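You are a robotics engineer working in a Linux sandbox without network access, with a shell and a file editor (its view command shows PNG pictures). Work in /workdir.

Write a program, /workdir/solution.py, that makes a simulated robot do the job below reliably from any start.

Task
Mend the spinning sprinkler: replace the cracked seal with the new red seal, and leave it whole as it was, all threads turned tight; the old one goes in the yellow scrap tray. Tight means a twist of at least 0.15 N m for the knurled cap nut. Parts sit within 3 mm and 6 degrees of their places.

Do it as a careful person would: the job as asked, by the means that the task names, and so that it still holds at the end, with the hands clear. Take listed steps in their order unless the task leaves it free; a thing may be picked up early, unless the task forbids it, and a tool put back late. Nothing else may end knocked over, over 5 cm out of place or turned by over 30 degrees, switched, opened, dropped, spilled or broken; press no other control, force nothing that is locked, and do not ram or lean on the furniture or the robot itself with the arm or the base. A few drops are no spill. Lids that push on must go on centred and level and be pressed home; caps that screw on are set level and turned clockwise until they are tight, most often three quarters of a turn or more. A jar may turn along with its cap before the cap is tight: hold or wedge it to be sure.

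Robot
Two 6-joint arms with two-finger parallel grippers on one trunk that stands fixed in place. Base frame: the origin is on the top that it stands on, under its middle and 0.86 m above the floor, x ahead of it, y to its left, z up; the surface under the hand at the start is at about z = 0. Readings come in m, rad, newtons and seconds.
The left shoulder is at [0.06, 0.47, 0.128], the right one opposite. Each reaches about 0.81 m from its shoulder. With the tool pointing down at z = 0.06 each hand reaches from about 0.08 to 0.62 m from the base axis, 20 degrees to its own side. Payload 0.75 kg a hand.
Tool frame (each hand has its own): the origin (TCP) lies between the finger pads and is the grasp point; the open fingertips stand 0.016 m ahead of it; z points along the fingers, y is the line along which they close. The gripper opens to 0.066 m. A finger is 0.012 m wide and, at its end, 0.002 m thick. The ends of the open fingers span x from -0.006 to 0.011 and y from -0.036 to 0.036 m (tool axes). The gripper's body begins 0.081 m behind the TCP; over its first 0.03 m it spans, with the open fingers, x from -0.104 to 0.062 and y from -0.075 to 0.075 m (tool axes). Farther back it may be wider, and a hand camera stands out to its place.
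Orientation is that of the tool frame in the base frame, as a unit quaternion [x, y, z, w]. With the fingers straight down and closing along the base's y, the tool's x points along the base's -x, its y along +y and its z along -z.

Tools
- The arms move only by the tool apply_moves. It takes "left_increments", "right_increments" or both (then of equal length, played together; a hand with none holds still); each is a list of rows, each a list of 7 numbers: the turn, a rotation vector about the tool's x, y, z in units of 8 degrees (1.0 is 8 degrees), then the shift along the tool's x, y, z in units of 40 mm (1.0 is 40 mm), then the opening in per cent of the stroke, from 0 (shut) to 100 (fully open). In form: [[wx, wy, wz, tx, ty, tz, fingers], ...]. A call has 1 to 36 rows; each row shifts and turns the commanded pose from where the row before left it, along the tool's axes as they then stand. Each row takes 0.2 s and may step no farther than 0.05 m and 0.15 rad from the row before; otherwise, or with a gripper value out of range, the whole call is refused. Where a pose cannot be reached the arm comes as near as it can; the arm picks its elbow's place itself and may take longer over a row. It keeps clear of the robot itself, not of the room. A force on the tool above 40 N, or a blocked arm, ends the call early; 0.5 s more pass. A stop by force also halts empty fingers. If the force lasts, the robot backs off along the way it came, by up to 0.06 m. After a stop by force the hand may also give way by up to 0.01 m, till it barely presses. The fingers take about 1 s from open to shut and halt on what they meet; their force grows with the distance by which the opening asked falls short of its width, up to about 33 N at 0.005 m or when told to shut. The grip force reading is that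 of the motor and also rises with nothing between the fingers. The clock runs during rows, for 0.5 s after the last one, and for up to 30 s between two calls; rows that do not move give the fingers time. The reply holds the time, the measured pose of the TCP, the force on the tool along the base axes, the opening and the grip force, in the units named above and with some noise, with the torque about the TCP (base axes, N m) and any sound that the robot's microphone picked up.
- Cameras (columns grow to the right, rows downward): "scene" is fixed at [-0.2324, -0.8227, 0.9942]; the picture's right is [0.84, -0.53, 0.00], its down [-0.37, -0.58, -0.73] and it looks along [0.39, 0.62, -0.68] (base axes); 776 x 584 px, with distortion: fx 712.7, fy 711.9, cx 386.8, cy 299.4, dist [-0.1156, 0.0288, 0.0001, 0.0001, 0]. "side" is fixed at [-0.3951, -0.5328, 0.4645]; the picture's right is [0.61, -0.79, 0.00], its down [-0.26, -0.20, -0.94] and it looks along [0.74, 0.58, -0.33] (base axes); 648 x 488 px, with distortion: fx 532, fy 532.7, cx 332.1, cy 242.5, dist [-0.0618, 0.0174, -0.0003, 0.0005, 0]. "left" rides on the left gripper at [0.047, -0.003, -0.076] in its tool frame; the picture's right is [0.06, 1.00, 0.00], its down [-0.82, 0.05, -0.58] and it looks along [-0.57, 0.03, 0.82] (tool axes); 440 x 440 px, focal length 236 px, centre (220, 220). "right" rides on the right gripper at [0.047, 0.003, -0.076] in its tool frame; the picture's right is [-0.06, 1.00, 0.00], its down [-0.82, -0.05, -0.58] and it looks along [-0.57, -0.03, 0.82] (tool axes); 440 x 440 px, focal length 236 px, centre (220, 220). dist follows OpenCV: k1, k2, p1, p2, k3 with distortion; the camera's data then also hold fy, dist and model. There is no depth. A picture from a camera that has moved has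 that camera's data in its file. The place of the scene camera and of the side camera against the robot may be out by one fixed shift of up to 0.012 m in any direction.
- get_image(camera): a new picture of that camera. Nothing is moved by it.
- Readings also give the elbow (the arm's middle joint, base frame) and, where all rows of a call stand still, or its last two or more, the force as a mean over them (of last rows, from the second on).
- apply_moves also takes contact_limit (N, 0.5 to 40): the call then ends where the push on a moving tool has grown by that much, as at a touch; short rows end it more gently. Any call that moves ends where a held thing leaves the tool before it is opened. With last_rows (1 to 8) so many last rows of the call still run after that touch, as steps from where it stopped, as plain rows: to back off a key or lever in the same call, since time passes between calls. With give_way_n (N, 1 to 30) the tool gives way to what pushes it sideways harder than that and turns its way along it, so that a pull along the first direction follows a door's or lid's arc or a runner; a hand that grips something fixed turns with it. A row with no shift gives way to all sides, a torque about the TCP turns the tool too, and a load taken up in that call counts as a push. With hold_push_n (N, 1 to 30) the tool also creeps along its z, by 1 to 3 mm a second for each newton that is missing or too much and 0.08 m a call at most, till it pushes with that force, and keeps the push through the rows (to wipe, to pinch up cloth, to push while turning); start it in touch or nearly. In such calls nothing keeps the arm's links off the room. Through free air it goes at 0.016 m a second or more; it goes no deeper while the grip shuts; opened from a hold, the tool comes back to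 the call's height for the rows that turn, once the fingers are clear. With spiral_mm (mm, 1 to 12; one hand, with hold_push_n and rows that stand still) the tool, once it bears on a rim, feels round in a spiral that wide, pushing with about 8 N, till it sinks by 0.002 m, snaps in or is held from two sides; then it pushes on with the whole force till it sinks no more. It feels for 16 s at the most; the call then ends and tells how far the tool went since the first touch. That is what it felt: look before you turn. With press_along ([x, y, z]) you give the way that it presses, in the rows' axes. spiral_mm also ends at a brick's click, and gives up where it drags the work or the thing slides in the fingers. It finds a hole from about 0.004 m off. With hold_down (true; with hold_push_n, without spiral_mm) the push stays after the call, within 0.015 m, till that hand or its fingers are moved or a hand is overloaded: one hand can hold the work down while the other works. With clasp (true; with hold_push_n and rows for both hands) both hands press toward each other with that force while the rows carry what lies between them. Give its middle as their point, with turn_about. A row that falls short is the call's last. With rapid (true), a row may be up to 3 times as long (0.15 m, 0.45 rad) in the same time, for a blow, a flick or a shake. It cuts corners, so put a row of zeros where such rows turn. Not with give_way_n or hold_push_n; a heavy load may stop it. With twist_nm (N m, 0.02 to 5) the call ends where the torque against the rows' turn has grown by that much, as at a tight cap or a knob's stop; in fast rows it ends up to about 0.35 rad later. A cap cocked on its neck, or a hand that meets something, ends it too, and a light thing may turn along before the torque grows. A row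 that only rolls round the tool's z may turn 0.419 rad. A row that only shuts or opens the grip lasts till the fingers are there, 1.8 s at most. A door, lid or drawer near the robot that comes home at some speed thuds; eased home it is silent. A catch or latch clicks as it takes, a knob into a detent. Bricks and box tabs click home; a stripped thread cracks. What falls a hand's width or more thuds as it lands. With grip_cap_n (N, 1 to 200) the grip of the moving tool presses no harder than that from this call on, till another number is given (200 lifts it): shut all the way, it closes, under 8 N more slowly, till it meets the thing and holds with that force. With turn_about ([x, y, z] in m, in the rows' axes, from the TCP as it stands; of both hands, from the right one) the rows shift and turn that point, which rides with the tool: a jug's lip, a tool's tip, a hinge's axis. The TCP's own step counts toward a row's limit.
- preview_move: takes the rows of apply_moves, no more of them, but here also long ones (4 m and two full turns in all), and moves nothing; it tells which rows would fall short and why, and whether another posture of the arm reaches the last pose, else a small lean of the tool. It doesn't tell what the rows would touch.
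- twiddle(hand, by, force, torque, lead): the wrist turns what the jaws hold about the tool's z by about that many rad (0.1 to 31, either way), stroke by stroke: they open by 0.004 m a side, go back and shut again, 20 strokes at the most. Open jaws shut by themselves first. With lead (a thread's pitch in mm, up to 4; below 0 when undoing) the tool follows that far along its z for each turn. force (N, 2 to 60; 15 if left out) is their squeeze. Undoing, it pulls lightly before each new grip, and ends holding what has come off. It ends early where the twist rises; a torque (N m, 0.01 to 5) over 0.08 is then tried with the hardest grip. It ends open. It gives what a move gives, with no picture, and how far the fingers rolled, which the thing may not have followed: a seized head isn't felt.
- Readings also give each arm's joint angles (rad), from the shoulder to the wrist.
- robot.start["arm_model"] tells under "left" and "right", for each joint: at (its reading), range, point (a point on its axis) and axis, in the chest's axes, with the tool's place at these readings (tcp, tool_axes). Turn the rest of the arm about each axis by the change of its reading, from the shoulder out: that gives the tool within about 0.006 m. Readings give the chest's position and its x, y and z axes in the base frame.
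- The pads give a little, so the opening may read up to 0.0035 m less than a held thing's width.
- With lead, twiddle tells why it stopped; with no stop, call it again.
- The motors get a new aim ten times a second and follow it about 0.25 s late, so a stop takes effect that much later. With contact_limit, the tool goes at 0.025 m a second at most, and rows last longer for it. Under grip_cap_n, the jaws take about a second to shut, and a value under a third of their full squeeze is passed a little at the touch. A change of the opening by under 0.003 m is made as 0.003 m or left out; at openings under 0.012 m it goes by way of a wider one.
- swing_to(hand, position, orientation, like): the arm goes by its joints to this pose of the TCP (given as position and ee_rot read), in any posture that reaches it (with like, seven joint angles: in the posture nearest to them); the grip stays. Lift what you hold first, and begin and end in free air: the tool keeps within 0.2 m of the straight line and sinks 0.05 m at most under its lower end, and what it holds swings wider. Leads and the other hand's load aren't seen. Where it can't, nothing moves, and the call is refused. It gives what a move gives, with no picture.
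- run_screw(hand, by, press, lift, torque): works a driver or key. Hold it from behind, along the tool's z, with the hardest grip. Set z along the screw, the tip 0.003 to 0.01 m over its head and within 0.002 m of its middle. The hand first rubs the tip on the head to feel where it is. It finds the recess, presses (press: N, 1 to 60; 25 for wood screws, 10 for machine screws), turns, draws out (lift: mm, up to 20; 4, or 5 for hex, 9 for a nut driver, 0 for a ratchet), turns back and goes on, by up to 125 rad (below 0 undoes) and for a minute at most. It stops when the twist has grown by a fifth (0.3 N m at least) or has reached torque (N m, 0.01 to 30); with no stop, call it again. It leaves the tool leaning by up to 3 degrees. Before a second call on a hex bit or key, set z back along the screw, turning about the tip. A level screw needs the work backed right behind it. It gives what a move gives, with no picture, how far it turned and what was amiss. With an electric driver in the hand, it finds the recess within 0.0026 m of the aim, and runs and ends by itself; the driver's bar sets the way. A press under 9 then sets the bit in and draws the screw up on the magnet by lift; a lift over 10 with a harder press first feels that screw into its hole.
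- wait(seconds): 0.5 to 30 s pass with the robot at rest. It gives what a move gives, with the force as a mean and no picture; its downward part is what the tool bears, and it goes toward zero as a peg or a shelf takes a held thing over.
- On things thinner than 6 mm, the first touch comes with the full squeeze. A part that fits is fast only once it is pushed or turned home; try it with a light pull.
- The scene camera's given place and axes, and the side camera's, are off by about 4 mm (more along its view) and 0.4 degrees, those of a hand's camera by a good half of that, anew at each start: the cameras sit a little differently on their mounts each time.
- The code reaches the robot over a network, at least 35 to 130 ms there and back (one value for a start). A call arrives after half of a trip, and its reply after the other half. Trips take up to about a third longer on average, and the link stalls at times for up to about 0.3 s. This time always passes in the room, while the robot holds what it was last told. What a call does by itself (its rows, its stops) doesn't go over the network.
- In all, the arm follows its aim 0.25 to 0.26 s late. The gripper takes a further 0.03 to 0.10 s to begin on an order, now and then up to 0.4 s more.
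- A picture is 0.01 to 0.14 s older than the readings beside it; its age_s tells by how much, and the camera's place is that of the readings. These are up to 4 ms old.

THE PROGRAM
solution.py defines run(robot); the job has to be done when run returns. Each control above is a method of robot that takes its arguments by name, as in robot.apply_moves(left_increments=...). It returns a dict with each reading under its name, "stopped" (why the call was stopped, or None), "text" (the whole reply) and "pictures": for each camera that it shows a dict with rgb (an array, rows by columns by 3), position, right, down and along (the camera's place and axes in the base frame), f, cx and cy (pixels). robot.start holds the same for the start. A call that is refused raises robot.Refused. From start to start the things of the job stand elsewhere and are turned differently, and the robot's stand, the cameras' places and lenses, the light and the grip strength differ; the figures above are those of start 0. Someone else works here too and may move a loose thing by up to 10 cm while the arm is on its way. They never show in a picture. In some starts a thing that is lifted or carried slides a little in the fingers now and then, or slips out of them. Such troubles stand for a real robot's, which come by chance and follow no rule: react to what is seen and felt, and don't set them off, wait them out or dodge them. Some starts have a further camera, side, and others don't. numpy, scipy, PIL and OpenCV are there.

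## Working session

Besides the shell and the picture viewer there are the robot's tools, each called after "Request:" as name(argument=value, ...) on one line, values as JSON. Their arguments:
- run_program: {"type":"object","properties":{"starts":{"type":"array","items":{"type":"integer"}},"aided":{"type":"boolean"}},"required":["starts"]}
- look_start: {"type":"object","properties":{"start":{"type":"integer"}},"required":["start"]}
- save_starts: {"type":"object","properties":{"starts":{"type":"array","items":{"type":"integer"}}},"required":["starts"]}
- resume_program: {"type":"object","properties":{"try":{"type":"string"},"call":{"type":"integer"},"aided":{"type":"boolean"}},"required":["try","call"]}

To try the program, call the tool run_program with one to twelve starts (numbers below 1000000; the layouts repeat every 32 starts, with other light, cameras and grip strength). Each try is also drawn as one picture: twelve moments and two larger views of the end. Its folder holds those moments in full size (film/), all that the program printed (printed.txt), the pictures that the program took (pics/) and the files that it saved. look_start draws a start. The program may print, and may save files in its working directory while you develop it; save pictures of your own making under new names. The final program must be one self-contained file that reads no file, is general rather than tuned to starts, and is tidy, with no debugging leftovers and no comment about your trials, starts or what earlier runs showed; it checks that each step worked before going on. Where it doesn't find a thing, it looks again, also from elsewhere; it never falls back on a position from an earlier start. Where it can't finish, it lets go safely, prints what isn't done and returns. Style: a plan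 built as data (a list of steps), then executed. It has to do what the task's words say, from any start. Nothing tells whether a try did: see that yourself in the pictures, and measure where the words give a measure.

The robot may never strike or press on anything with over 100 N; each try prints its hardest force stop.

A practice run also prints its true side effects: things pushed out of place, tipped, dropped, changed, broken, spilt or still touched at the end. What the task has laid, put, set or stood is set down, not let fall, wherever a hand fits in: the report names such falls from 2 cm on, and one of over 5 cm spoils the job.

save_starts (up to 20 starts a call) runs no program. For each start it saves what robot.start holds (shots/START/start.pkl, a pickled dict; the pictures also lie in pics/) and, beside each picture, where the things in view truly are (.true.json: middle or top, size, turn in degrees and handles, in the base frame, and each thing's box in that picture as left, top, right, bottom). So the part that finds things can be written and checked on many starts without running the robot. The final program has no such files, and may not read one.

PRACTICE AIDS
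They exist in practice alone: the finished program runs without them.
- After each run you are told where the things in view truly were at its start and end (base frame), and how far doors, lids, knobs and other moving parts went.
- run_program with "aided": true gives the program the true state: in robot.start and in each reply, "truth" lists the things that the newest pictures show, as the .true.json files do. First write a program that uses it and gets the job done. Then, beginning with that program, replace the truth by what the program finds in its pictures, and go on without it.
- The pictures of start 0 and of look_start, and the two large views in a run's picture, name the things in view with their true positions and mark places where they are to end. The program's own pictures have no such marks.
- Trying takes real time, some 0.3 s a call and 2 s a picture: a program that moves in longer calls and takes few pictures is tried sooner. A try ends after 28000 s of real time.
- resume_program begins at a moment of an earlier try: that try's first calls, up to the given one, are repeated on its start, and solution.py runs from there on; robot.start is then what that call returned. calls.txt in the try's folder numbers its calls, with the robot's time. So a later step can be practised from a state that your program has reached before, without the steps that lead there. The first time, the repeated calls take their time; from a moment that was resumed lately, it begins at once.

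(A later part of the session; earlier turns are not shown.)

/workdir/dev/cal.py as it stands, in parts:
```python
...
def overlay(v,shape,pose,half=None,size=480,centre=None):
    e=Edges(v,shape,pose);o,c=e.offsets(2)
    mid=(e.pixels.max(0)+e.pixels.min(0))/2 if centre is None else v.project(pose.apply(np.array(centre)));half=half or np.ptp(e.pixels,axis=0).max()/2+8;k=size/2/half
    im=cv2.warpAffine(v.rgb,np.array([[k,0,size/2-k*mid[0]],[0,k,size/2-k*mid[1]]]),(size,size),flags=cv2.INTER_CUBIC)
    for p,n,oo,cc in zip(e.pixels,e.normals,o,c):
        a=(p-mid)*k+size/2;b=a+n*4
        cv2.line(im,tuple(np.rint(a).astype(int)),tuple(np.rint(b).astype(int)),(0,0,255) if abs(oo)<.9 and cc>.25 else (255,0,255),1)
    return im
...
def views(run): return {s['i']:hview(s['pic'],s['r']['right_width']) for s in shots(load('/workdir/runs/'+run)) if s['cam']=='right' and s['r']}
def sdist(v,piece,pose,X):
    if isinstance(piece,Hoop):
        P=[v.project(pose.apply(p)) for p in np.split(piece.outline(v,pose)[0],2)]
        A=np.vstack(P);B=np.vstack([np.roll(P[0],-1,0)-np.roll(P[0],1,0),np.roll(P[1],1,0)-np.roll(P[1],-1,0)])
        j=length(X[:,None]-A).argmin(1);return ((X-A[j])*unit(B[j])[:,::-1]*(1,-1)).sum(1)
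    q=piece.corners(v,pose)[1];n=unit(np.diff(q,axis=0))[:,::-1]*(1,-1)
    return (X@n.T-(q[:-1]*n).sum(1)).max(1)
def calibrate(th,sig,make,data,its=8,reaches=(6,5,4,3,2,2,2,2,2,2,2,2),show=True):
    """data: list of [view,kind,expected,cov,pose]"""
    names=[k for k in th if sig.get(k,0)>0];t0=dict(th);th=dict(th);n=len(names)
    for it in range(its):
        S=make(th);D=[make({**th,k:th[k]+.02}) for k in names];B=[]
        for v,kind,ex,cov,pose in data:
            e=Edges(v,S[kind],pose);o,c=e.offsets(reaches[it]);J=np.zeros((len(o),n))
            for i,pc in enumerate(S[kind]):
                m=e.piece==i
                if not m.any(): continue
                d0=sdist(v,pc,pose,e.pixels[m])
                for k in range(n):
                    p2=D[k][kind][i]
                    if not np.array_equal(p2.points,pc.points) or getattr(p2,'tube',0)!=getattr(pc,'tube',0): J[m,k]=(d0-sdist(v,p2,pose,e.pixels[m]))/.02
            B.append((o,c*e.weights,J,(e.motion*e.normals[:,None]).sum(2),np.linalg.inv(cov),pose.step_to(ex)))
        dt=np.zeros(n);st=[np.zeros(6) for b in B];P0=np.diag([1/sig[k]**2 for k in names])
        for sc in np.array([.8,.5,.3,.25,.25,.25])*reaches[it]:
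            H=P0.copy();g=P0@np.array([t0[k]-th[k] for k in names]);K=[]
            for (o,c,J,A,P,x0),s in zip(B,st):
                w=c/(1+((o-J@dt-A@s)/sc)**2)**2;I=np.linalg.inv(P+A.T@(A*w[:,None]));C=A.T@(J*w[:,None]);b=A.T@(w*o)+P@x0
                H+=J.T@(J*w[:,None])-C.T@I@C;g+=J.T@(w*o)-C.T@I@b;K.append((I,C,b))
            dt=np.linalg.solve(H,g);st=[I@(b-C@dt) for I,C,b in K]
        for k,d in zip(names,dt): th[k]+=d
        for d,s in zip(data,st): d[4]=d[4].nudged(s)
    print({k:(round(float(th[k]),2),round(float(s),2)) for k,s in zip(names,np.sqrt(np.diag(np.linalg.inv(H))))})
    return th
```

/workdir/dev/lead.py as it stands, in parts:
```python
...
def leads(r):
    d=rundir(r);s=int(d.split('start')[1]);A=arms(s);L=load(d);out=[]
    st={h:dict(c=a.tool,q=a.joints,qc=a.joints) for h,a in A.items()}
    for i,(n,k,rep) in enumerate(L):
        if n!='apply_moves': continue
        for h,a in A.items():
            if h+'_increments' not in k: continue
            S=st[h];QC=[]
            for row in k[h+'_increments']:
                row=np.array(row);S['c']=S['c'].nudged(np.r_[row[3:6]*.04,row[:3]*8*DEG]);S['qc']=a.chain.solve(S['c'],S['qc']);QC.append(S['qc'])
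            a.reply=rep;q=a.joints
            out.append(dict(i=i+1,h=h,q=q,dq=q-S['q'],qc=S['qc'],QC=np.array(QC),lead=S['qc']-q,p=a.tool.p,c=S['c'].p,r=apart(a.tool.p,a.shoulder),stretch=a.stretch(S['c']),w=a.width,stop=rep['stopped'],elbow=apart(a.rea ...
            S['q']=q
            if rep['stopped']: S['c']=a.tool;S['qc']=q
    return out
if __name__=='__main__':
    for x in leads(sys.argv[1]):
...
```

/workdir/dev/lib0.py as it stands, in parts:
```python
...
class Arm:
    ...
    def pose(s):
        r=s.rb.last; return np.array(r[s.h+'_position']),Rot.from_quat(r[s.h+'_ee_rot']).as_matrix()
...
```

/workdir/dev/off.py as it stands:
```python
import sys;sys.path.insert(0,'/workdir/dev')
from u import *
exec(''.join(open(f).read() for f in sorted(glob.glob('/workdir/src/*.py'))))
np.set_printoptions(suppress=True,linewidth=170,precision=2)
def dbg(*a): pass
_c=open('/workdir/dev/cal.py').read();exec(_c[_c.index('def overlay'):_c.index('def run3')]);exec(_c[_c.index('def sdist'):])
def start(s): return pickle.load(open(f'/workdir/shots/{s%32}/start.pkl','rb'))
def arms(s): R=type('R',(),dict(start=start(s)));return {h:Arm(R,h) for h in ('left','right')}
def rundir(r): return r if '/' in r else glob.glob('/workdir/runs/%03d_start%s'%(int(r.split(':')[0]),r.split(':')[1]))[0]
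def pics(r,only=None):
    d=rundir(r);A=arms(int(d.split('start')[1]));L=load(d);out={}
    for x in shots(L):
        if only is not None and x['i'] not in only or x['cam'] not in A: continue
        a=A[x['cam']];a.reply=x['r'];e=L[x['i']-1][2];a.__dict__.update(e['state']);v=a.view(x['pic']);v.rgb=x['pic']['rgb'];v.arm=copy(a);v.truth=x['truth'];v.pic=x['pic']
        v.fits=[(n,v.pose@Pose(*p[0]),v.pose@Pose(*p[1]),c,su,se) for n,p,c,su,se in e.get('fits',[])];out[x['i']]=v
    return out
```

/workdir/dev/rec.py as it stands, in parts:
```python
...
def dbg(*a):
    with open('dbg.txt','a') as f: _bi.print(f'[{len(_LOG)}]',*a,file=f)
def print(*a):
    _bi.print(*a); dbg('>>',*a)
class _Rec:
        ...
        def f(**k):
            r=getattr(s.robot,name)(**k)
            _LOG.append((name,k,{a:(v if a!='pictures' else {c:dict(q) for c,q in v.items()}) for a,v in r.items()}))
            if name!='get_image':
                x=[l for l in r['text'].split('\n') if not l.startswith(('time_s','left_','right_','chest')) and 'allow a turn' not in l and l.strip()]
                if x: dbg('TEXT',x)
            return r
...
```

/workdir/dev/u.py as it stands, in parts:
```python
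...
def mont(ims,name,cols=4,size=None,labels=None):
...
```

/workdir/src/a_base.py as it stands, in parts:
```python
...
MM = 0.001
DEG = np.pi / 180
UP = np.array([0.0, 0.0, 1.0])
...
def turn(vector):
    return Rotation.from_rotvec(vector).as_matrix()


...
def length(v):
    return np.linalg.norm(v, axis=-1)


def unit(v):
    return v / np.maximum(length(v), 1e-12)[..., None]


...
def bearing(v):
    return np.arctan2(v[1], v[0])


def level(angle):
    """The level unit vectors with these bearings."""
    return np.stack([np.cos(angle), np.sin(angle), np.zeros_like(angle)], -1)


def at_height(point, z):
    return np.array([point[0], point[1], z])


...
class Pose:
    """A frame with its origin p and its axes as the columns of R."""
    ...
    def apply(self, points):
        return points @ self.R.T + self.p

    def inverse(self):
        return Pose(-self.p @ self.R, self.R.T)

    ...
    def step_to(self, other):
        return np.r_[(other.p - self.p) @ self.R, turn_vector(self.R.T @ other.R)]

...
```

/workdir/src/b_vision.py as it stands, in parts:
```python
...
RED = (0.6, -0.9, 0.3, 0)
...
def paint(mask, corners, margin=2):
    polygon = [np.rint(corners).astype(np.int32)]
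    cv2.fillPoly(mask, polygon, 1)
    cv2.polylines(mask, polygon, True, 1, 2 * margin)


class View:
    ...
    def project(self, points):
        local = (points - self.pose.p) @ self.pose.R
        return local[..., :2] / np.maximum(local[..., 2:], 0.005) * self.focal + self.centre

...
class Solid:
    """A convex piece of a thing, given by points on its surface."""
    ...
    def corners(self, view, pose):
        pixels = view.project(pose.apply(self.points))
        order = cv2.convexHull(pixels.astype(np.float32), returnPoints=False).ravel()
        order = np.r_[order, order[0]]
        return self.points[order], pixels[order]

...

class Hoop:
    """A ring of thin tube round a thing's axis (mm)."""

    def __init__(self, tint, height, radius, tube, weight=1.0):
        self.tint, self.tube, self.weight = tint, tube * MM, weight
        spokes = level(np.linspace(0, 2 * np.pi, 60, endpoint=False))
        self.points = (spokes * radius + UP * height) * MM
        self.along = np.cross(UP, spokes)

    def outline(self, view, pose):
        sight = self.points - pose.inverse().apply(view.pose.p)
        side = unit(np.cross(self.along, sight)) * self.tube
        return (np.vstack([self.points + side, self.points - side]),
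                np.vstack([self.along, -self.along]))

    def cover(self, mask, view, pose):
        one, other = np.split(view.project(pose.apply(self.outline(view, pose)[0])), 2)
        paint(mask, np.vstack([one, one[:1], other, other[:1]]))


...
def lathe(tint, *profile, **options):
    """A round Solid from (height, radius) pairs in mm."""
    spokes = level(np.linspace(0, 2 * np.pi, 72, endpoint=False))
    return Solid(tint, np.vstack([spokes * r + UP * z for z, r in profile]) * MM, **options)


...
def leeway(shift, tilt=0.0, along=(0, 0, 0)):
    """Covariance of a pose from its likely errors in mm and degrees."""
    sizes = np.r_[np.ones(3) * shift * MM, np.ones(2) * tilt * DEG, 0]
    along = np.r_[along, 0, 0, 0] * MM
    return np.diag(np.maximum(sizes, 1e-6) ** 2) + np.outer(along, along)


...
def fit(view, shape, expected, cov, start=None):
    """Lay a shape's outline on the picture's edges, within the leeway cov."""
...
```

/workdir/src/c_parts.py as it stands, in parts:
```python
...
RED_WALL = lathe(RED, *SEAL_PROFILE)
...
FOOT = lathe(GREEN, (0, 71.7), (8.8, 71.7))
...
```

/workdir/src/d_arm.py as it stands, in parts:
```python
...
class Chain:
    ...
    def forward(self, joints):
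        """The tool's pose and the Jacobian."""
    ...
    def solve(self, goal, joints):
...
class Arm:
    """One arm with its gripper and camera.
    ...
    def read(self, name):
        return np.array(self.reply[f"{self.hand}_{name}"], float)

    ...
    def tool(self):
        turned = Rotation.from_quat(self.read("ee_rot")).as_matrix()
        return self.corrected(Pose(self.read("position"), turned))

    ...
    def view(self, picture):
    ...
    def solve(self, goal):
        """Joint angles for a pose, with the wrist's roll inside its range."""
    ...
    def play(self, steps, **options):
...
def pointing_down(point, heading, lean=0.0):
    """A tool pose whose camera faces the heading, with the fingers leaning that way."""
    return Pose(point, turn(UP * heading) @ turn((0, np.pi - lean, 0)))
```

```bash
cd /workdir && head -5 runs/013_start0/dbg.txt; python3 - <<'E'
s=open('/workdir/dev/lead.py').read()
s=s.replace("        if n!='apply_moves': continue","""        if n=='swing_to':
            a=A[k['hand']];a.reply=rep;c=Pose(k['position'],Rotation.from_quat(k['orientation']).as_matrix());st[k['hand']]=dict(c=c,q=a.joints,qc=a.chain.solve(c,a.joints))
        if n!='apply_moves': continue""")
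open('/workdir/dev/lead.py','w').write(s)
exec(s.split("if __name__")[0])
for r in ('13:0','13:1','13:3'):
    D=leads(r)
    for h in ('left','right'):
        X=[x for x in D if x['h']==h][1:-2]
        for k in range(5):
            Y=X[k*17+1:k*17+17];l=np.array([x['lead'] for x in Y])*1e3;d=np.array([x['dq'] for x in Y])
            P=np.array([l[d[:,j]>.001,j].mean() for j in range(6)]);M=np.array([l[d[:,j]<-.001,j].mean() for j in range(6)]);sd=np.array([l[d[:,j]>.001,j].std() for j in range(6)])
            print(r,h[0],round(Y[0]['wrist'],2),'mid',np.round((P+M)/2,1),'half',np.round((P-M)/2,1),'sd',np.round(sd,1),'long',np.round(X[k*17]['lead']*1e3,0))
E
```

```text
[1] left [  0.53 -11.55  -1.23  -0.91  -2.47  -0.03]
[2] right [-0.1  -5.71  0.74  1.06 -2.91  0.49]
13:0 l 0.23 mid [ 0.3 -8.9 -7.3  0.2  1.4  1.4] half [ 1.8 12.6  7.9  2.1  5.4  2.5] sd [1.9 0.9 2.7 1.5 1.5 2.4] long [ -2. -18.   0.   1.  -2.   6.]
13:0 l 0.31 mid [  0.  -13.5  -7.   -0.2  -0.4   0. ] half [ 2.3 15.8  8.3  1.   5.6  2.6] sd [1.9 3.7 2.2 1.6 1.6 3.6] long [  3.   4. -18.   7.   1.   8.]
13:0 l 0.39 mid [ -2.5 -17.7  -7.    0.8   1.5  -1.6] half [ 2.7 19.3  2.4  2.6  4.5  2.2] sd [2.2 4.5 3.7 2.  2.7 3.4] long [  0.  10. -28.   2.   9.   3.]
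13:0 l 0.47 mid [  0.2 -21.9  -7.    0.3  -0.4  -0.2] half [ 2.1 20.7  5.6  2.7  4.2  2.9] sd [0.9 4.7 5.5 1.8 4.8 3.1] long [ 2. -7. -8.  3.  4.  6.]
13:0 l 0.52 mid [ -0.2 -24.3 -10.9   0.3   3.5   0.6] half [ 1.7 21.6  0.6  1.6  4.6  2.2] sd [2.  5.1 5.5 2.2 4.6 2.4] long [  1.   4. -27.   3.  12.   3.]
13:0 r 0.23 mid [ -1.2 -10.3  -2.7   1.1  -2.   -4.5] half [ 2.5 11.9  7.4  2.7  3.7  2.6] sd [3.3 2.8 3.6 1.1 2.8 4.6] long [  1. -20.   8.   3. -11.  -4.]
13:0 r 0.31 mid [ -4.  -14.6  -4.8   0.8  -2.3  -5.9] half [ 1.8 15.3  9.1  2.6  3.7  2.8] sd [2.2 2.4 2.7 1.1 3.  2.3] long [ -1.   3. -19.   1.  -1.  -1.]
13:0 r 0.39 mid [  0.2 -20.   -3.4   0.9  -0.7  -2. ] half [ 2.4 17.7  4.4  2.   3.8  3. ] sd [1.1 3.  3.5 1.2 2.4 1.9] long [-1. -4. -9.  3.  0. -4.]
13:0 r 0.46 mid [ -1.6 -25.8   4.5   0.7  -5.2  -4.8] half [ 2.3 19.9  2.2  2.2  5.5  3.5] sd [1.5 3.  4.1 2.  5.3 2.4] long [ 3. -7. -7. -0. -1.  1.]
13:0 r 0.52 mid [ -0.3 -26.5  -2.1  -0.3  -1.6  -3.1] half [ 1.2 16.8 -0.3  1.6 -1.3 -0. ] sd [2.1 5.  8.  2.6 4.  2. ] long [ 0. -8. -8.  2.  9.  1.]
13:1 l 0.23 mid [-0.9 -9.5 -5.   0.6 -1.4 -0.1] half [ 2.3 11.4  6.5  1.8  4.8  3.6] sd [2.5 2.6 3.6 1.2 2.6 3.6] long [  2. -14.  -3.   3.  -7.   4.]
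13:1 l 0.31 mid [  1.  -13.1  -7.2   0.5   0.6   1.4] half [ 2.2 14.   6.1  1.1  2.7  3.2] sd [2.6 2.5 1.6 2.1 2.2 3.8] long [  3.  -2. -11.   2.  -4.   4.]
13:1 l 0.39 mid [ -0.6 -15.  -10.4  -0.7   2.    0.8] half [ 3.5 14.7  6.8  1.7  3.6  5.2] sd [1.8 2.5 6.  2.1 5.1 2.1] long [  4.   1. -18.   3.   6.   6.]
13:1 l 0.46 mid [  0.1 -18.8 -10.2   1.4   1.7  -0.5] half [ 2.5 18.5  6.9  0.4  4.   3.5] sd [1.8 3.5 4.4 2.  4.2 1.3] long [  2.  -2. -15.   0.   3.   6.]
13:1 l 0.51 mid [ -1.9 -17.  -18.3  -1.    4.6  -0.4] half [ 3.5 18.5  6.   1.7 -0.2  4. ] sd [0.8 3.8 5.8 1.2 4.3 0.9] long [  2.  -1. -21.   2.   7.   6.]
13:1 r 0.23 mid [-2.6 -9.6 -7.4  1.3  0.2 -3.9] half [ 3.1 11.6  6.1  1.   2.7  4.1] sd [1.5 2.7 3.  1.6 2.3 3. ] long [  9. -19.  -3.  -2.  -4.  -1.]
13:1 r 0.31 mid [ -3.1 -15.6  -4.1   0.3  -1.6  -6. ] half [ 3.3 15.1  8.2 -0.1  2.8  4.9] sd [2.  1.3 4.1 1.7 3.1 2.8] long [ -3.   5. -15.   2.   1.  -1.]
13:1 r 0.39 mid [ -2.3 -19.9  -3.    0.8  -1.8  -4.5] half [ 3.2 18.   7.2  1.   3.8  3.8] sd [2.1 3.1 6.3 1.8 2.2 3.2] long [ -0.   1. -12.   0.   1.  -4.]
13:1 r 0.46 mid [  0.4 -24.4  -1.8  -0.3  -3.9  -3. ] half [ 3.2 19.6  7.   1.4  4.5  5.5] sd [1.4 2.9 6.6 2.2 2.9 2.4] long [  1.  -4. -11.  -1.   2.  -3.]
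13:1 r 0.52 mid [ -0.4 -28.5   0.6  -0.1  -5.4  -3.2] half [ 2.7 22.7 -0.2  0.7  5.   2.1] sd [ 2.1  2.9 12.9  0.6  5.4  2.4] long [  3.  -2. -19.   2.  10.   1.]
13:3 l 0.23 mid [ -0.2 -10.7  -5.2  -0.4  -0.2  -0.8] half [ 2.5 11.   6.6  1.1  3.5  3.9] sd [2.4 1.4 1.8 1.5 0.8 2.3] long [ -2. -18.  -1.   0.   0.   3.]
13:3 l 0.31 mid [  0.7 -13.2  -7.4   0.6  -0.1  -0.1] half [ 3.4 13.3  6.4  1.4  2.8  4.7] sd [1.7 2.4 2.2 1.4 2.1 1.5] long [  4.   0. -13.   3.  -7.   8.]
13:3 l 0.39 mid [  0.4 -17.6  -7.7   1.4   1.2   0.6] half [ 3.7 15.5  6.6  2.1  2.1  4.3] sd [1.  1.4 1.5 1.5 1.2 2.4] long [  2.  -2. -17.   2.   5.   1.]
13:3 l 0.46 mid [  0.4 -22.3  -5.3   1.1  -2.8   1. ] half [ 4.5 18.7  4.8  2.7  4.   3.1] sd [1.  1.9 4.4 1.2 1.1 2.6] long [  4.  -1. -20.   3.   6.   6.]
13:3 l 0.52 mid [ -0.5 -25.6  -4.6  -0.6  -2.4  -0.1] half [ 3.8 22.1  3.2  2.6  4.7  4.3] sd [1.3 2.9 9.7 2.7 3.  2.5] long [  1.   4. -30.   1.  12.   3.]
13:3 r 0.23 mid [-1.5 -9.1 -4.9 -0.2 -1.8 -2.9] half [ 1.8 11.6  6.4  1.9  4.1  2.9] sd [2.8 2.8 1.9 2.3 2.7 2.5] long [ -1. -19.   1.  -0.  -6.  -4.]
13:3 r 0.31 mid [ -1.2 -13.5  -5.6  -0.3   0.4  -2.5] half [ 2.  14.1  5.3  1.8  4.4  3.6] sd [0.7 2.4 1.5 1.5 1.4 2.3] long [  5.   3. -14.   0.  -1.   9.]
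13:3 r 0.39 mid [ -0.9 -17.9  -5.7  -0.2  -0.3  -2.8] half [ 3.  17.5  5.1  1.9  3.9  4.2] sd [1.2 1.8 3.3 1.4 1.5 2.5] long [  3.   0. -14.  -2.   6.   4.]
13:3 r 0.46 mid [ -0.2 -22.1  -6.1   0.3   0.7  -1.2] half [ 2.3 19.   5.2  1.9  3.6  3.5] sd [1.5 1.8 2.3 2.6 2.3 2.6] long [  4.   3. -22.   0.  11.   2.]
13:3 r 0.52 mid [  0.  -24.1  -7.9  -1.4   0.9  -1.9] half [ 2.1 21.6  1.4  1.7  4.9  3.5] sd [0.8 3.  6.8 1.7 4.1 2.5] long [  2.   1. -25.   0.  11.   4.]
```

```bash
cd /workdir && cat src/a_base.py src/b_vision.py src/c_parts.py src/d_arm.py > solution.py && cat >> solution.py <<'E'
def run(robot):
    rng=np.random.default_rng(1)
    arms=[Arm(robot,h) for h in ('left','right')]
    for a in arms:
        P=pointing_down(a.tool.p,0)
        a.reply=robot.swing_to(hand=a.hand,position=list(P.p),orientation=list(Rotation.from_matrix(P.R).as_quat()),like=list(a.read('joint angles')))
        a.aim=a.chain.solve(P,a.joints)
    def goj(a,q,pace=.05,dither=0):
        n=int(np.abs(q-a.aim).max()/pace)+1
        Q=[a.aim+(q-a.aim)*i/n for i in range(n+1)]+[q-np.array([0,0,0,0,0,.04]),q]*dither
        poses=[a.chain.forward(x)[0] for x in Q]
        a.play([x.step_to(y) for x,y in zip(poses,poses[1:]+poses[-1:])]);a.aim=q
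    def at(a,ang,r,z,lean=0):
        ang*=-a.side*DEG
        return a.chain.solve(pointing_down(at_height(a.shoulder+r*level(ang),z),ang,lean),a.aim)
    for a in arms: goj(a,at(a,20,.22,.31))
    a=arms[1]
    for r in (.3,.48):
      for dither in (0,1):
        for j,st in ((0,.0007),(2,.002)):
            q=at(a,68,r,.25);e=np.eye(6)[j];goj(a,q-.05*e-.04*np.eye(6)[1]);goj(a,q);goj(a,q-.018*np.eye(6)[1],dither=dither);q=a.aim
            o=[];q0=a.joints
            for k in range(14):
                goj(a,q+e*st*(k+1),dither=dither);o.append((a.joints-q0)[j]*1e3)
            dbg(r,dither,j,np.round(o,1))
    dbg(robot.preview_move(right_increments=[[0,0,0,0,0,0,100]]))
E
cat dev/rec.py >> solution.py
```

```text
(no output)
```

Request:
run_program(starts=[1], aided=true)

```text
start 1: the program ran to its end; ended at 173 s after 141 calls; force stops 0; side effects: none; picture: runs/014_start1/film.png
truly, at the start (base frame, m): sprinkler foot middle [0.204, -0.055, 0.073], turned -91.0 degrees; red seal middle [0.104, 0.095, 0.011], turned -83.0 degrees; sprinkler rotor middle [0.191, -0.053, 0.125], turned -91.0 degrees; knurled cap nut middle [0.199, -0.055, 0.149], turned -91.0 degrees; cracked seal middle [0.199, -0.055, 0.077], turned -91.0 degrees; yellow scrap tray top [0.204, -0.224, 0.004], turned -59.0 degrees; yellow scrap tray middle [0.204, -0.224, 0.014], turned -59.0 degrees; sprinkler leaflet middle [0.469, -0.332, 0.133], turned -75.0 degrees
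truly, at the end (base frame, m): sprinkler foot middle [0.204, -0.055, 0.073], turned -91.0 degrees; red seal middle [0.104, 0.095, 0.011], turned -83.0 degrees; sprinkler rotor middle [0.191, -0.053, 0.125], turned -91.0 degrees; knurled cap nut middle [0.199, -0.055, 0.149], turned -91.0 degrees; cracked seal middle [0.199, -0.055, 0.077], turned -91.0 degrees; yellow scrap tray top [0.204, -0.224, 0.004], turned -59.0 degrees; spares dish middle [0.104, 0.095, 0.004], turned -83.0 degrees; yellow scrap tray middle [0.204, -0.224, 0.014], turned -59.0 degrees; sprinkler leaflet middle [0.469, -0.332, 0.133], turned -75.0 degrees
```

```bash
cd /workdir && cut -c1-400 runs/014_start1/dbg.txt
```

```text
[21] 0.3 0 0 [-0.8 -0.8 -0.8  0.  -0.3 -0.3 -0.   0.1  0.1  3.1  3.2  3.4  3.4  3.9]
[38] 0.3 0 2 [ 0.5  9.6 14.1 14.3 14.9 18.3 22.3 25.9 26.2 26.4 30.  32.8 39.1 40.6]
[55] 0.3 1 0 [-0.2  0.5  0.3  0.9  1.9  1.6  3.1  4.1  4.7  5.2  7.1  6.3  6.9  6.7]
[72] 0.3 1 2 [ 0.4  1.2  4.3  5.3  6.6  6.9  9.1 12.1 14.2 18.6 19.  23.9 24.4 31.3]
[89] 0.48 0 0 [-0.   0.1  1.2  1.6  1.6  1.8  1.6  1.4  3.5  3.6  4.9  6.4  6.6  6.8]
[106] 0.48 0 2 [ 6.3  7.4  7.  10.  10.3 10.6 12.1 12.6 13.7 17.6 20.2 22.  29.6 29.8]
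[123] 0.48 1 0 [-0.4  0.1  0.5  0.4  1.4  4.   5.7  5.8  6.1  6.2  6.4  8.1  8.9  9. ]
[140] 0.48 1 2 [ 0.2  7.7  7.9  1.4  6.   2.8 12.5 21.6 17.3 17.5 16.7 23.7 27.4 27.2]
[141] TEXT ['every row is in reach']
[141] {'stopped': None, 'text': 'every row is in reach', 'every row is in reach': '', 'truth': [{'name': 'sprinkler foot', 'centre': [0.204, -0.055, 0.073], 'size': [0.144, 0.155, 0.146], 'yaw': -91.0, 'tilt': 0, 'foot_top_z': [0.0, 0.146]}, {'name': 'red seal', 'centre': [0.104, 0.095, 0.011], 'size': [0.029, 0.028, 0.014], 'yaw': -83.0, 'tilt': 0, 'foot_top_z': [0.004, 0.018]}, {'name': 'sprinkl
```

```bash
cd /workdir && python3 - <<'E'
import re
s=open('src/b_vision.py').read()
s=s.replace('''class Hoop:
''','''class Washer(Solid):
    """A round Solid with a bore to look through, from one height to another (mm)."""

    def __init__(self, wall, radius, low, high):
        super().__init__(wall.tint, wall.points)
        self.radius, self.ends = radius * MM, (low * MM, high * MM)

    def window(self, view, pose):
        """Points round what is seen through the bore, in order."""
        eye, points = pose.inverse().apply(view.pose.p), []
        for rim, other, first in ((*self.ends, 0), (*self.ends[::-1], np.pi)):
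            ring = self.radius * level(bearing(eye) + first + np.arange(48) * np.pi / 24) + UP * rim
            passing = ring + (eye - ring) * (other - rim) / (eye[2] - rim)
            points.append(ring[length(passing[:, :2]) < self.radius])
        return np.vstack(points)

    def outline(self, view, pose):
        (points, along), window = super().outline(view, pose), self.window(view, pose)
        return np.vstack([points, window]), np.vstack([along, unit(np.cross(UP, window))])

    def cover(self, mask, view, pose):
        own, window = np.zeros_like(mask), self.window(view, pose)
        paint(own, self.corners(view, pose)[1], 0)
        if len(window) > 2:
            cv2.fillPoly(own, [np.rint(view.project(pose.apply(window))).astype(np.int32)], 0)
        mask |= cv2.dilate(own, cv2.getStructuringElement(cv2.MORPH_ELLIPSE, (5, 5)))


class Hoop:
''')
s=s.replace("cv2.polylines(mask, polygon, True, 1, 2 * margin)","cv2.polylines(mask, polygon, True, 1, max(2 * margin, 1))")
open('src/b_vision.py','w').write(s)
E
python3 - <<'E'
exec(open('/workdir/dev/off.py').read())
W=Washer(RED_WALL,6,1,13)
ims=[]
for r,cs in (('12:0',[177,184,196]),('12:1',[173,182]),('12:3',[170,176,214,231,143,259,321])):
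    P=pics(r,cs)
    for c in cs:
        v=P[c];F=[f for f in v.fits if f[0] in (['RED_WALL'],['BLACK_WALL'])]
        if c in (259,321):
            p=max([f for f in v.fits if len(f[0])>1 and 'FOOT' in f[0]],key=lambda f:f[4])[2];ims.append(overlay(v,[FOOT],p,50,330,(0,0,.07)));continue
        p=max(F,key=lambda f:f[4])[2] if F else v.tool@Pose([.002,0,.02],turn([0,np.pi,0]))
        ims.append(overlay(v,[W],p,None,330))
print([(t['name'],t['size']) for t in v.truth if 'size' in t])
mont(ims,'/workdir/v.png',4)
E
```

```text
[('sprinkler foot', [0.144, 0.155, 0.146]), ('red seal', [0.029, 0.028, 0.014]), ('sprinkler rotor', [0.187, 0.191, 0.083]), ('knurled cap nut', [0.028, 0.027, 0.026]), ('cracked seal', [0.029, 0.028, 0.014]), ('yellow scrap tray', [0.1, 0.1]), ('spares dish', [0.085, 0.085, 0.008]), ('yellow scrap tray', [0.11, 0.11, 0.028]), ('sprinkler leaflet', [0.42, 0.193, 0.265])]
```

View /workdir/v.png

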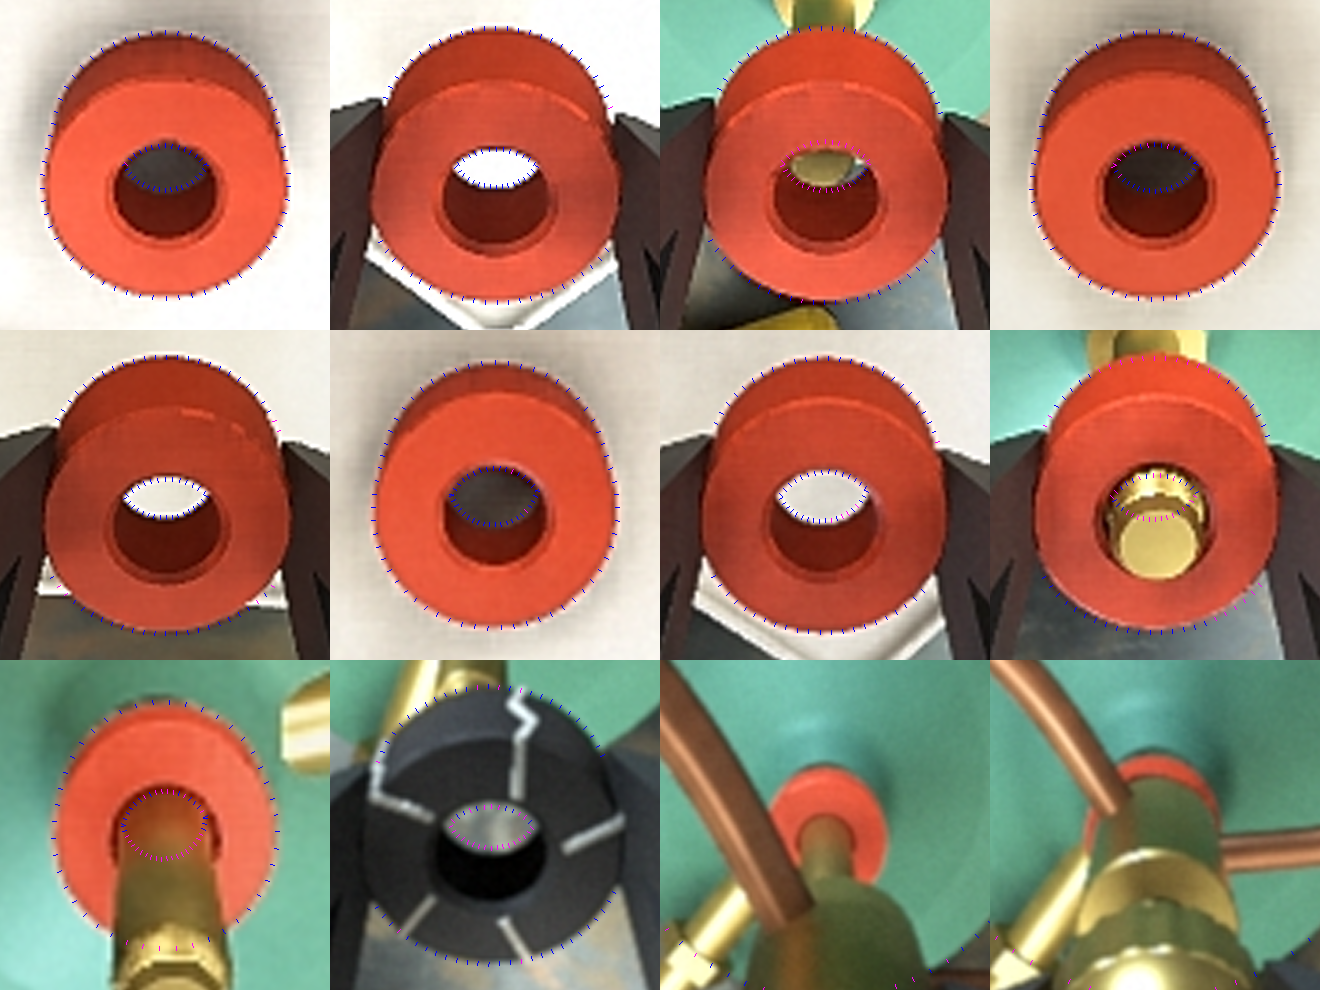

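```bash
cd /workdir && python3 - <<'E'
s=open('dev/cal.py').read()
s=s.replace('''def sdist(v,piece,pose,X):
''','''def sdist(v,piece,pose,X):
    if isinstance(piece,Washer):
        return np.maximum(sdist(v,Solid(0,piece.points),pose,X),-np.max([sdist(v,lathe(0,(z/MM,piece.radius/MM)),pose,X) for z in piece.ends],0))
''').replace("or getattr(p2,'tube',0)","or isinstance(pc,Washer) or getattr(p2,'tube',0)")
open('dev/cal.py','w').write(s)
E
cat > dev/cal2.py <<'E'
exec(open('/workdir/dev/off.py').read())
th=dict(r=14.1,b=.6,br=6.2,c=.8,h=14);sig=dict(r=.1,b=.5,br=.5,c=.5,h=.2)
def make(t):
    g=type('T',(),t);w=lathe(RED,(0,g.r-g.b),(g.b,g.r),(g.h-g.b,g.r),(g.h,g.r-g.b))
    return dict(s=[Washer(w,g.br,g.c,g.h-g.c)])
data=[];N=[]
for r,cs in (('12:0',[175,177,184,188,190,196]),('12:1',[171,173,182,186,188,190]),('12:3',[168,170,176,180,182,184])):
    P=pics(r,cs)
    for k,c in enumerate(cs):
        v=P[c];f=max([f for f in v.fits if f[0]==['RED_WALL']],key=lambda f:f[4]);p=Pose(f[2].p)
        if k==2: G=v.tool.R.T
        if k>2: p=Pose(p.p,v.tool.R@G)
        data.append([v,'s',p,leeway(4,1),p]);N.append((r,c))
th=calibrate(th,sig,make,[d for i,d in enumerate(data)],8,[3,3,2,2,2,2,2,2])
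S=make(th)
for n,(v,k,ex,cov,p) in zip(N,data):
    g=fit(v,S[k],ex,leeway(3,5));h=fit(v,S[k],ex,leeway(3,1))
    print(n,(v.tool.inverse()@g.pose).p*1e3,(v.tool.R.T@(g.pose.axis-ex.axis))[:2]/DEG,np.sqrt(np.diag(g.cov))[3:5]/DEG,round(g.support,2),'|',(v.tool.inverse()@h.pose).p*1e3,(v.tool.R.T@(h.pose.axis-ex.axis))[:2]/DEG)
E
python3 dev/cal2.py; python3 dev/show.py 12:0:188+12:1:186+12:3:180,143,134,257 440 220,140,60 raw
```

```text
{'r': (14.11, 0.08), 'b': (0.32, 0.18), 'br': (6.07, 0.11), 'c': (1.29, 0.26), 'h': (13.98, 0.19)}
('12:0', 175) [ 6.64  0.51 83.97] [-1.23 -0.07] [1.19 1.18] 1.0 | [ 6.6   0.5  83.86] [-0.23  0.11]
('12:0', 177) [ 1.54  0.59 46.76] [-1.76 -0.2 ] [1.04 1.17] 0.99 | [ 1.47  0.56 46.68] [-0.15 -0.09]
('12:0', 184) [ 1.09  0.04 22.07] [0.76 0.5 ] [0.83 1.11] 1.0 | [ 1.16  0.08 22.03] [0.43 0.13]
('12:0', 188) [ 1.65 -0.1  20.91] [0.31 0.53] [0.94 1.22] 0.96 | [ 1.65 -0.08 20.94] [0.13 0.08]
('12:0', 190) [ 1.55 -0.1  21.11] [-0.2  1.1] [1.  1.3] 0.9 | [ 1.49 -0.02 21.2 ] [-0.16  0.2 ]
('12:0', 196) [ 1.56 -0.01 21.12] [-0.58  0.99] [0.93 1.28] 0.84 | [ 1.48  0.07 21.23] [-0.35  0.24]
('12:1', 171) [ 7.46  0.78 87.74] [-0.86  0.01] [1.08 1.24] 1.0 | [ 7.42  0.77 87.68] [-0.26  0.09]
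('12:1', 173) [ 1.32 -0.36 48.15] [-2.71  0.57] [1.   1.24] 0.99 | [ 1.17 -0.34 48.12] [0.02 0.07]
('12:1', 182) [ 1.51 -0.07 20.39] [1.07 1.18] [0.68 1.1 ] 0.95 | [ 1.62  0.02 20.26] [0.68 0.38]
('12:1', 186) [ 1.17  0.13 21.42] [-0.43  0.61] [0.76 1.27] 0.91 | [ 1.14  0.15 21.44] [-0.28  0.17]
('12:1', 188) [ 1.28  0.05 21.21] [0.21 0.95] [0.73 1.28] 0.94 | [ 1.27  0.09 21.25] [0.1  0.19]
('12:1', 190) [ 1.28  0.05 21.18] [-0.17  1.17] [0.77 1.2 ] 0.92 | [ 1.25  0.11 21.25] [-0.16  0.3 ]
('12:3', 168) [ 4.05  2.52 86.64] [-0.67 -0.69] [1.17 1.26] 1.0 | [ 4.01  2.45 86.64] [-0.22 -0.11]
('12:3', 170) [ 3.55  0.96 49.84] [-1.76 -0.56] [1.08 1.08] 1.0 | [ 3.5   0.92 49.64] [-0.07 -0.2 ]
('12:3', 176) [ 1.59  0.22 21.69] [ 2.41 -0.24] [0.82 1.05] 0.99 | [ 1.92  0.17 21.52] [ 0.96 -0.03]
('12:3', 180) [ 2.31  0.05 20.2 ] [1.37 0.25] [0.89 1.26] 0.83 | [ 2.37  0.07 20.2 ] [ 0.61 -0.11]
('12:3', 182) [ 2.35  0.05 20.14] [ 1.31 -0.11] [0.92 1.29] 0.83 | [ 2.43  0.03 20.08] [ 0.61 -0.19]
('12:3', 184) [ 2.41 -0.01 20.11] [ 0.29 -0.27] [1.25 1.27] 0.8 | [ 2.43 -0.03 20.09] [ 0.15 -0.08]
```

View /workdir/v.png

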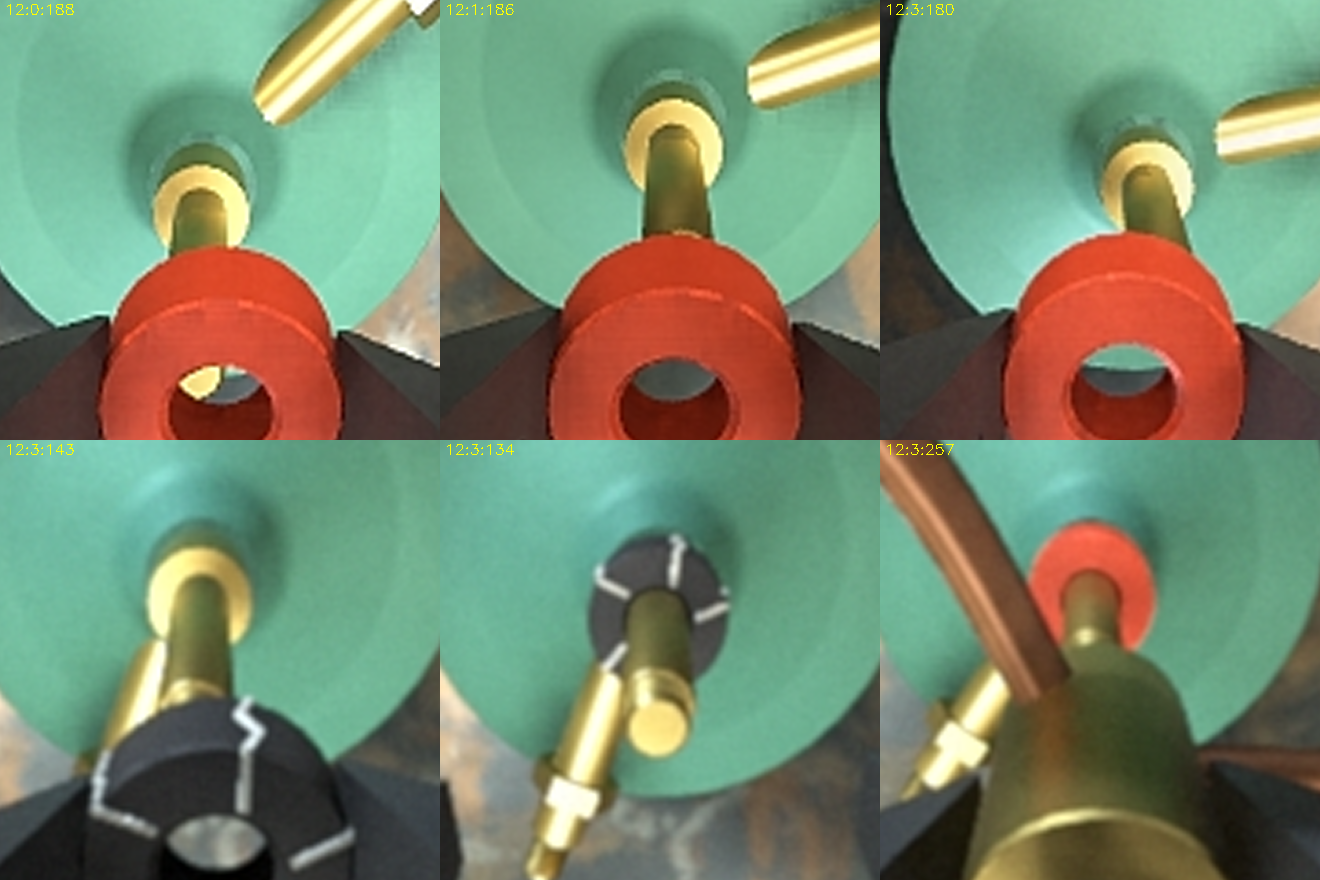

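```bash
cd /workdir && awk -F'[][]' '$2>=186 && $2<=229 || $2>=268 && $2<=295 || $2>=326 && $2<=333' runs/012_start3/dbg.txt | cut -c1-100
```

```text
[186]   lined [ 0.09  0.27 -1.7 ]
[187]    creep [ 0.59 -0.13 -0.33] 163.9 [-0.9  2.6  1.6] [0.   0.1  0.01]
[188]    creep [ 0.39 -0.63  0.64] 163.0 [  4.9 -17.    4.6] [ 0.22  0.06 -0.05]
[189]    creep [ 0.49 -0.43  0.61] 161.1 [  5.2 -19.1   4.1] [ 0.21  0.09 -0.04]
[190]    creep [ 0.29 -0.53 -0.12] 158.5 [  5.3 -19.5   4.4] [ 0.22  0.08 -0.01]
[191]    creep [ 0.39 -0.33 -0.56] 156.2 [  4.3 -19.    4.3] [ 0.21  0.1  -0.01]
[192]    creep [ 0.49 -0.33  1.41] 156.3 [  4.3 -14.2   3. ] [0.22 0.06 0.  ]
[193]    creep [ 0.49 -0.23 -0.22] 152.8 [  5.  -20.6   3.9] [ 0.21  0.07 -0.02]
[194]    creep [ 0.59 -0.53  1.35] 152.5 [  3.2 -17.3   4.6] [0.24 0.04 0.02]
[195]    creep [ 0.59 -0.53  3.12] 152.4 [  4.3 -16.    4.9] [ 0.15  0.14 -0.02]
[196]    creep [ 0.89 -0.73  4.49] 151.9 [  4.5 -17.    6.9] [ 0.21  0.09 -0.02]
[197] TRUE redsea 186 -22 134 -109 2 |
[198]    rub [ 0.18 -0.78] [ 0.89 -0.53  0.2 ]
[199]    rub [ 0.87 -0.22] [ 0.89 -0.43  0.4 ]
[200]    rub [0.65 0.76] [ 0.79 -0.23  0.5 ]
[201]    rub [-0.42  1.02] [ 1.09 -0.43  0.7 ]
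[202]    rub [-1.2  0.1] [ 1.09 -0.43  0.7 ]
[203]    rub [-0.68 -1.11] [ 1.29 -0.53  0.4 ]
[204]    rub [ 0.73 -1.19] [ 1.09 -0.53 -0.1 ]
[205]    rub [1.5  0.12] [ 1.49 -0.73 -1.1 ]
[206]    rub [0.61 1.48] [ 1.39 -0.63 -1.5 ]
[207]    rub [-1.11  1.29] [ 1.39 -0.63 -1.6 ]
[208]    rub [-1.75 -0.43] [ 1.49 -1.03 -2.  ]
[209]    creep [ 0.3  -0.1  -2.28] 146.0 [-3.6 11.  -2.3] [-0.22 -0.13 -0.01]
[210]    creep [ 0.1   0.   -1.26] 145.4 [  4.8 -19.6   3.4] [ 0.24  0.04 -0.01]
[211]    creep [ 0.2  -0.2  -0.04] 145.0 [  3.6 -16.8   4.3] [ 0.24  0.14 -0.01]
[212]    creep [0.2  0.   0.28] 143.7 [  4.4 -15.4   2.4] [ 0.22  0.13 -0.05]
[213]    creep [0.4 0.  1. ] 142.8 [  4.9 -17.7   4.2] [ 0.24  0.12 -0.01]
[214] TRUE redsea 186 -22 124 -109 3 |
[215]    creep [-0.1  0.2  3.7] 141.5 [  2.5 -11.5   1.6] [0.24 0.02 0.01]
[216]    creep [0.  0.1 4.2] 137.0 [  3.9 -12.7   5.2] [0.24 0.09 0.02]
[217]    creep [ 0.3  0.3 -0.8] 127.0 [-0.3  0.7  3.7] [ 0.21  0.07 -0.02]
[218]    creep [0.2 0.3 3. ] 125.8 [ 2.  -0.6  5.1] [ 0.25  0.1  -0.01]
[219]    creep [0.  0.3 3.8] 121.6 [ 0.4 -1.3  6.5] [0.3  0.12 0.01]
[220]    creep [0.3 0.4 3.8] 116.6 [ 1.3 -1.1  6. ] [ 0.28  0.1  -0.03]
[221]    creep [0.3 0.4 5.3] 113.1 [-0.5 -2.1  6.5] [0.26 0.13 0.01]
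[222]    creep [0.4 0.6 1.2] 104.0 [ 0.3 -1.7  5.5] [ 0.24  0.05 -0.02]
[223]    creep [0.3 0.8 2.4] 100.2 [ 0.5 -0.1  6.4] [ 0.24  0.05 -0.01]
[224]    creep [0.2 0.5 1.7] 94.5 [ 0.3 -1.1  5.6] [ 0.27  0.11 -0.01]
[225]    creep [0.5 0.6 2.3] 90.1 [ 1.3 -0.5  6.8] [ 0.3   0.09 -0.02]
[226]    creep [0.3 0.6 5.4] 88.2 [ 1.5 -5.9 16.3] [0.26 0.11 0.  ]
[227]    creep [ 0.3  0.7 10.3] 88.1 [ 1.6 -2.9 17.4] [0.23 0.17 0.06]
[268]   lined [-0.39  0.07 -1.77]
[269]    creep [ 0.51 -0.53  1.06] 190.0 [ 4.7 16.4  1.6] [-0.28 -0.02 -0.02]
[270]    creep [-0.29 -0.23  0.63] 187.7 [ 5.7 16.3  1.1] [-0.21  0.2   0.06]
[271]    creep [-0.49 -0.33  2.09] 187.3 [-1.  -2.1 -1.5] [0.09 0.09 0.02]
[272]    creep [-0.49 -0.33  1.76] 185.1 [2.6 3.1 2.2] [-0.22  0.16  0.04]
[273]    creep [-0.39 -0.13  2.02] 183.5 [0.8 2.4 2.4] [-0.23  0.12  0.06]
[274]    creep [-0.49  0.07  2.18] 181.8 [1.6 2.7 1. ] [-0.25  0.08  0.05]
[275]    creep [-0.49  0.07  2.45] 180.2 [0.8 1.8 2.2] [-0.26  0.18  0.02]
[276]    creep [-0.39  0.17  2.11] 178.0 [0.2 2.3 2. ] [-0.25  0.13  0.02]
[277]    creep [-0.29  0.07  2.18] 176.2 [1.  2.6 2.3] [-0.22  0.11  0.02]
[278]    creep [0.31 0.77 2.34] 174.5 [0.4 1.2 0.2] [ 0.07 -0.06 -0.01]
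[279]    creep [0.51 0.57 2.4 ] 172.7 [1.4 5.  2.1] [-0.17  0.    0.01]
[280]    creep [0.31 0.57 2.27] 170.7 [1.3 5.  2.1] [-0.17 -0.04  0.06]
[281]    creep [0.71 0.27 0.83] 167.4 [1.4 4.1 1.5] [-0.08 -0.02 -0.01]
[282] TRUE sprrot 178 -24 121 -77 2 |
[283]    creep [-0.4  -0.1   3.52] 166.3 [0.8 3.8 1.6] [-0.16  0.06 -0.01]
[284]    creep [-0.1   0.    3.94] 162.1 [0.6 2.5 1.6] [-0.27  0.02  0.02]
[285]    creep [0.2  0.3  5.16] 158.7 [0.6 2.1 4.7] [-0.31  0.02 -0.02]
[286]    creep [0.2  0.6  4.68] 153.6 [0.9 2.4 3. ] [-0.26  0.    0.03]
[287]    creep [0.2  0.7  5.41] 149.7 [1.3 3.  2.7] [-0.28  0.04  0.01]
[288]    creep [0.3  0.6  5.63] 145.3 [1.2 2.8 1.9] [-0.28  0.05 -0.03]
[289]    creep [0.3  0.6  5.45] 140.5 [1.3 3.9 2.7] [-0.27  0.05  0.05]
[290]    creep [0.2  0.7  3.97] 134.4 [2.1 2.1 2.6] [-0.29  0.09  0.05]
[291]    creep [0.6  0.7  4.79] 130.6 [1.3 2.3 1.4] [-0.3   0.01 -0.04]
[292]    creep [0.5  0.6  5.11] 126.3 [1.2 3.6 5.9] [-0.37  0.05  0.01]
[293]    creep [0.6  1.   9.33] 125.9 [ 2.7  6.6 14.7] [-0.48 -0.07  0.04]
[326]   lined [ 0.08 -0.04  1.22]
[327]    creep [-1.22 -0.84 -1.  ] 173.7 [1.3 2.5 3.3] [-0.24  0.21  0.02]
[328]    creep [-1.12 -1.24 -0.39] 172.4 [-0.4  2.2  4.4] [-0.27  0.07  0.01]
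[329]    creep [ 0.28 -1.44 -0.49] 170.4 [0.4 2.7 3.1] [-0.31  0.    0.03]
[330]    creep [ 0.58 -1.14  0.31] 169.3 [0.3 1.9 8. ] [-0.39  0.05  0.01]
[331]    creep [ 0.58 -1.14  2.21] 169.3 [ 1.5  5.5 14.5] [-0.52  0.06  0.01]
[332]    creep [ 0.58 -1.14  4.12] 169.3 [ 2.4  4.9 15.1] [-0.54 -0.04  0.01]
[332] nut rests 143.92165218350183
[333] TRUE capnut 186 -22 145 179 0 |
```

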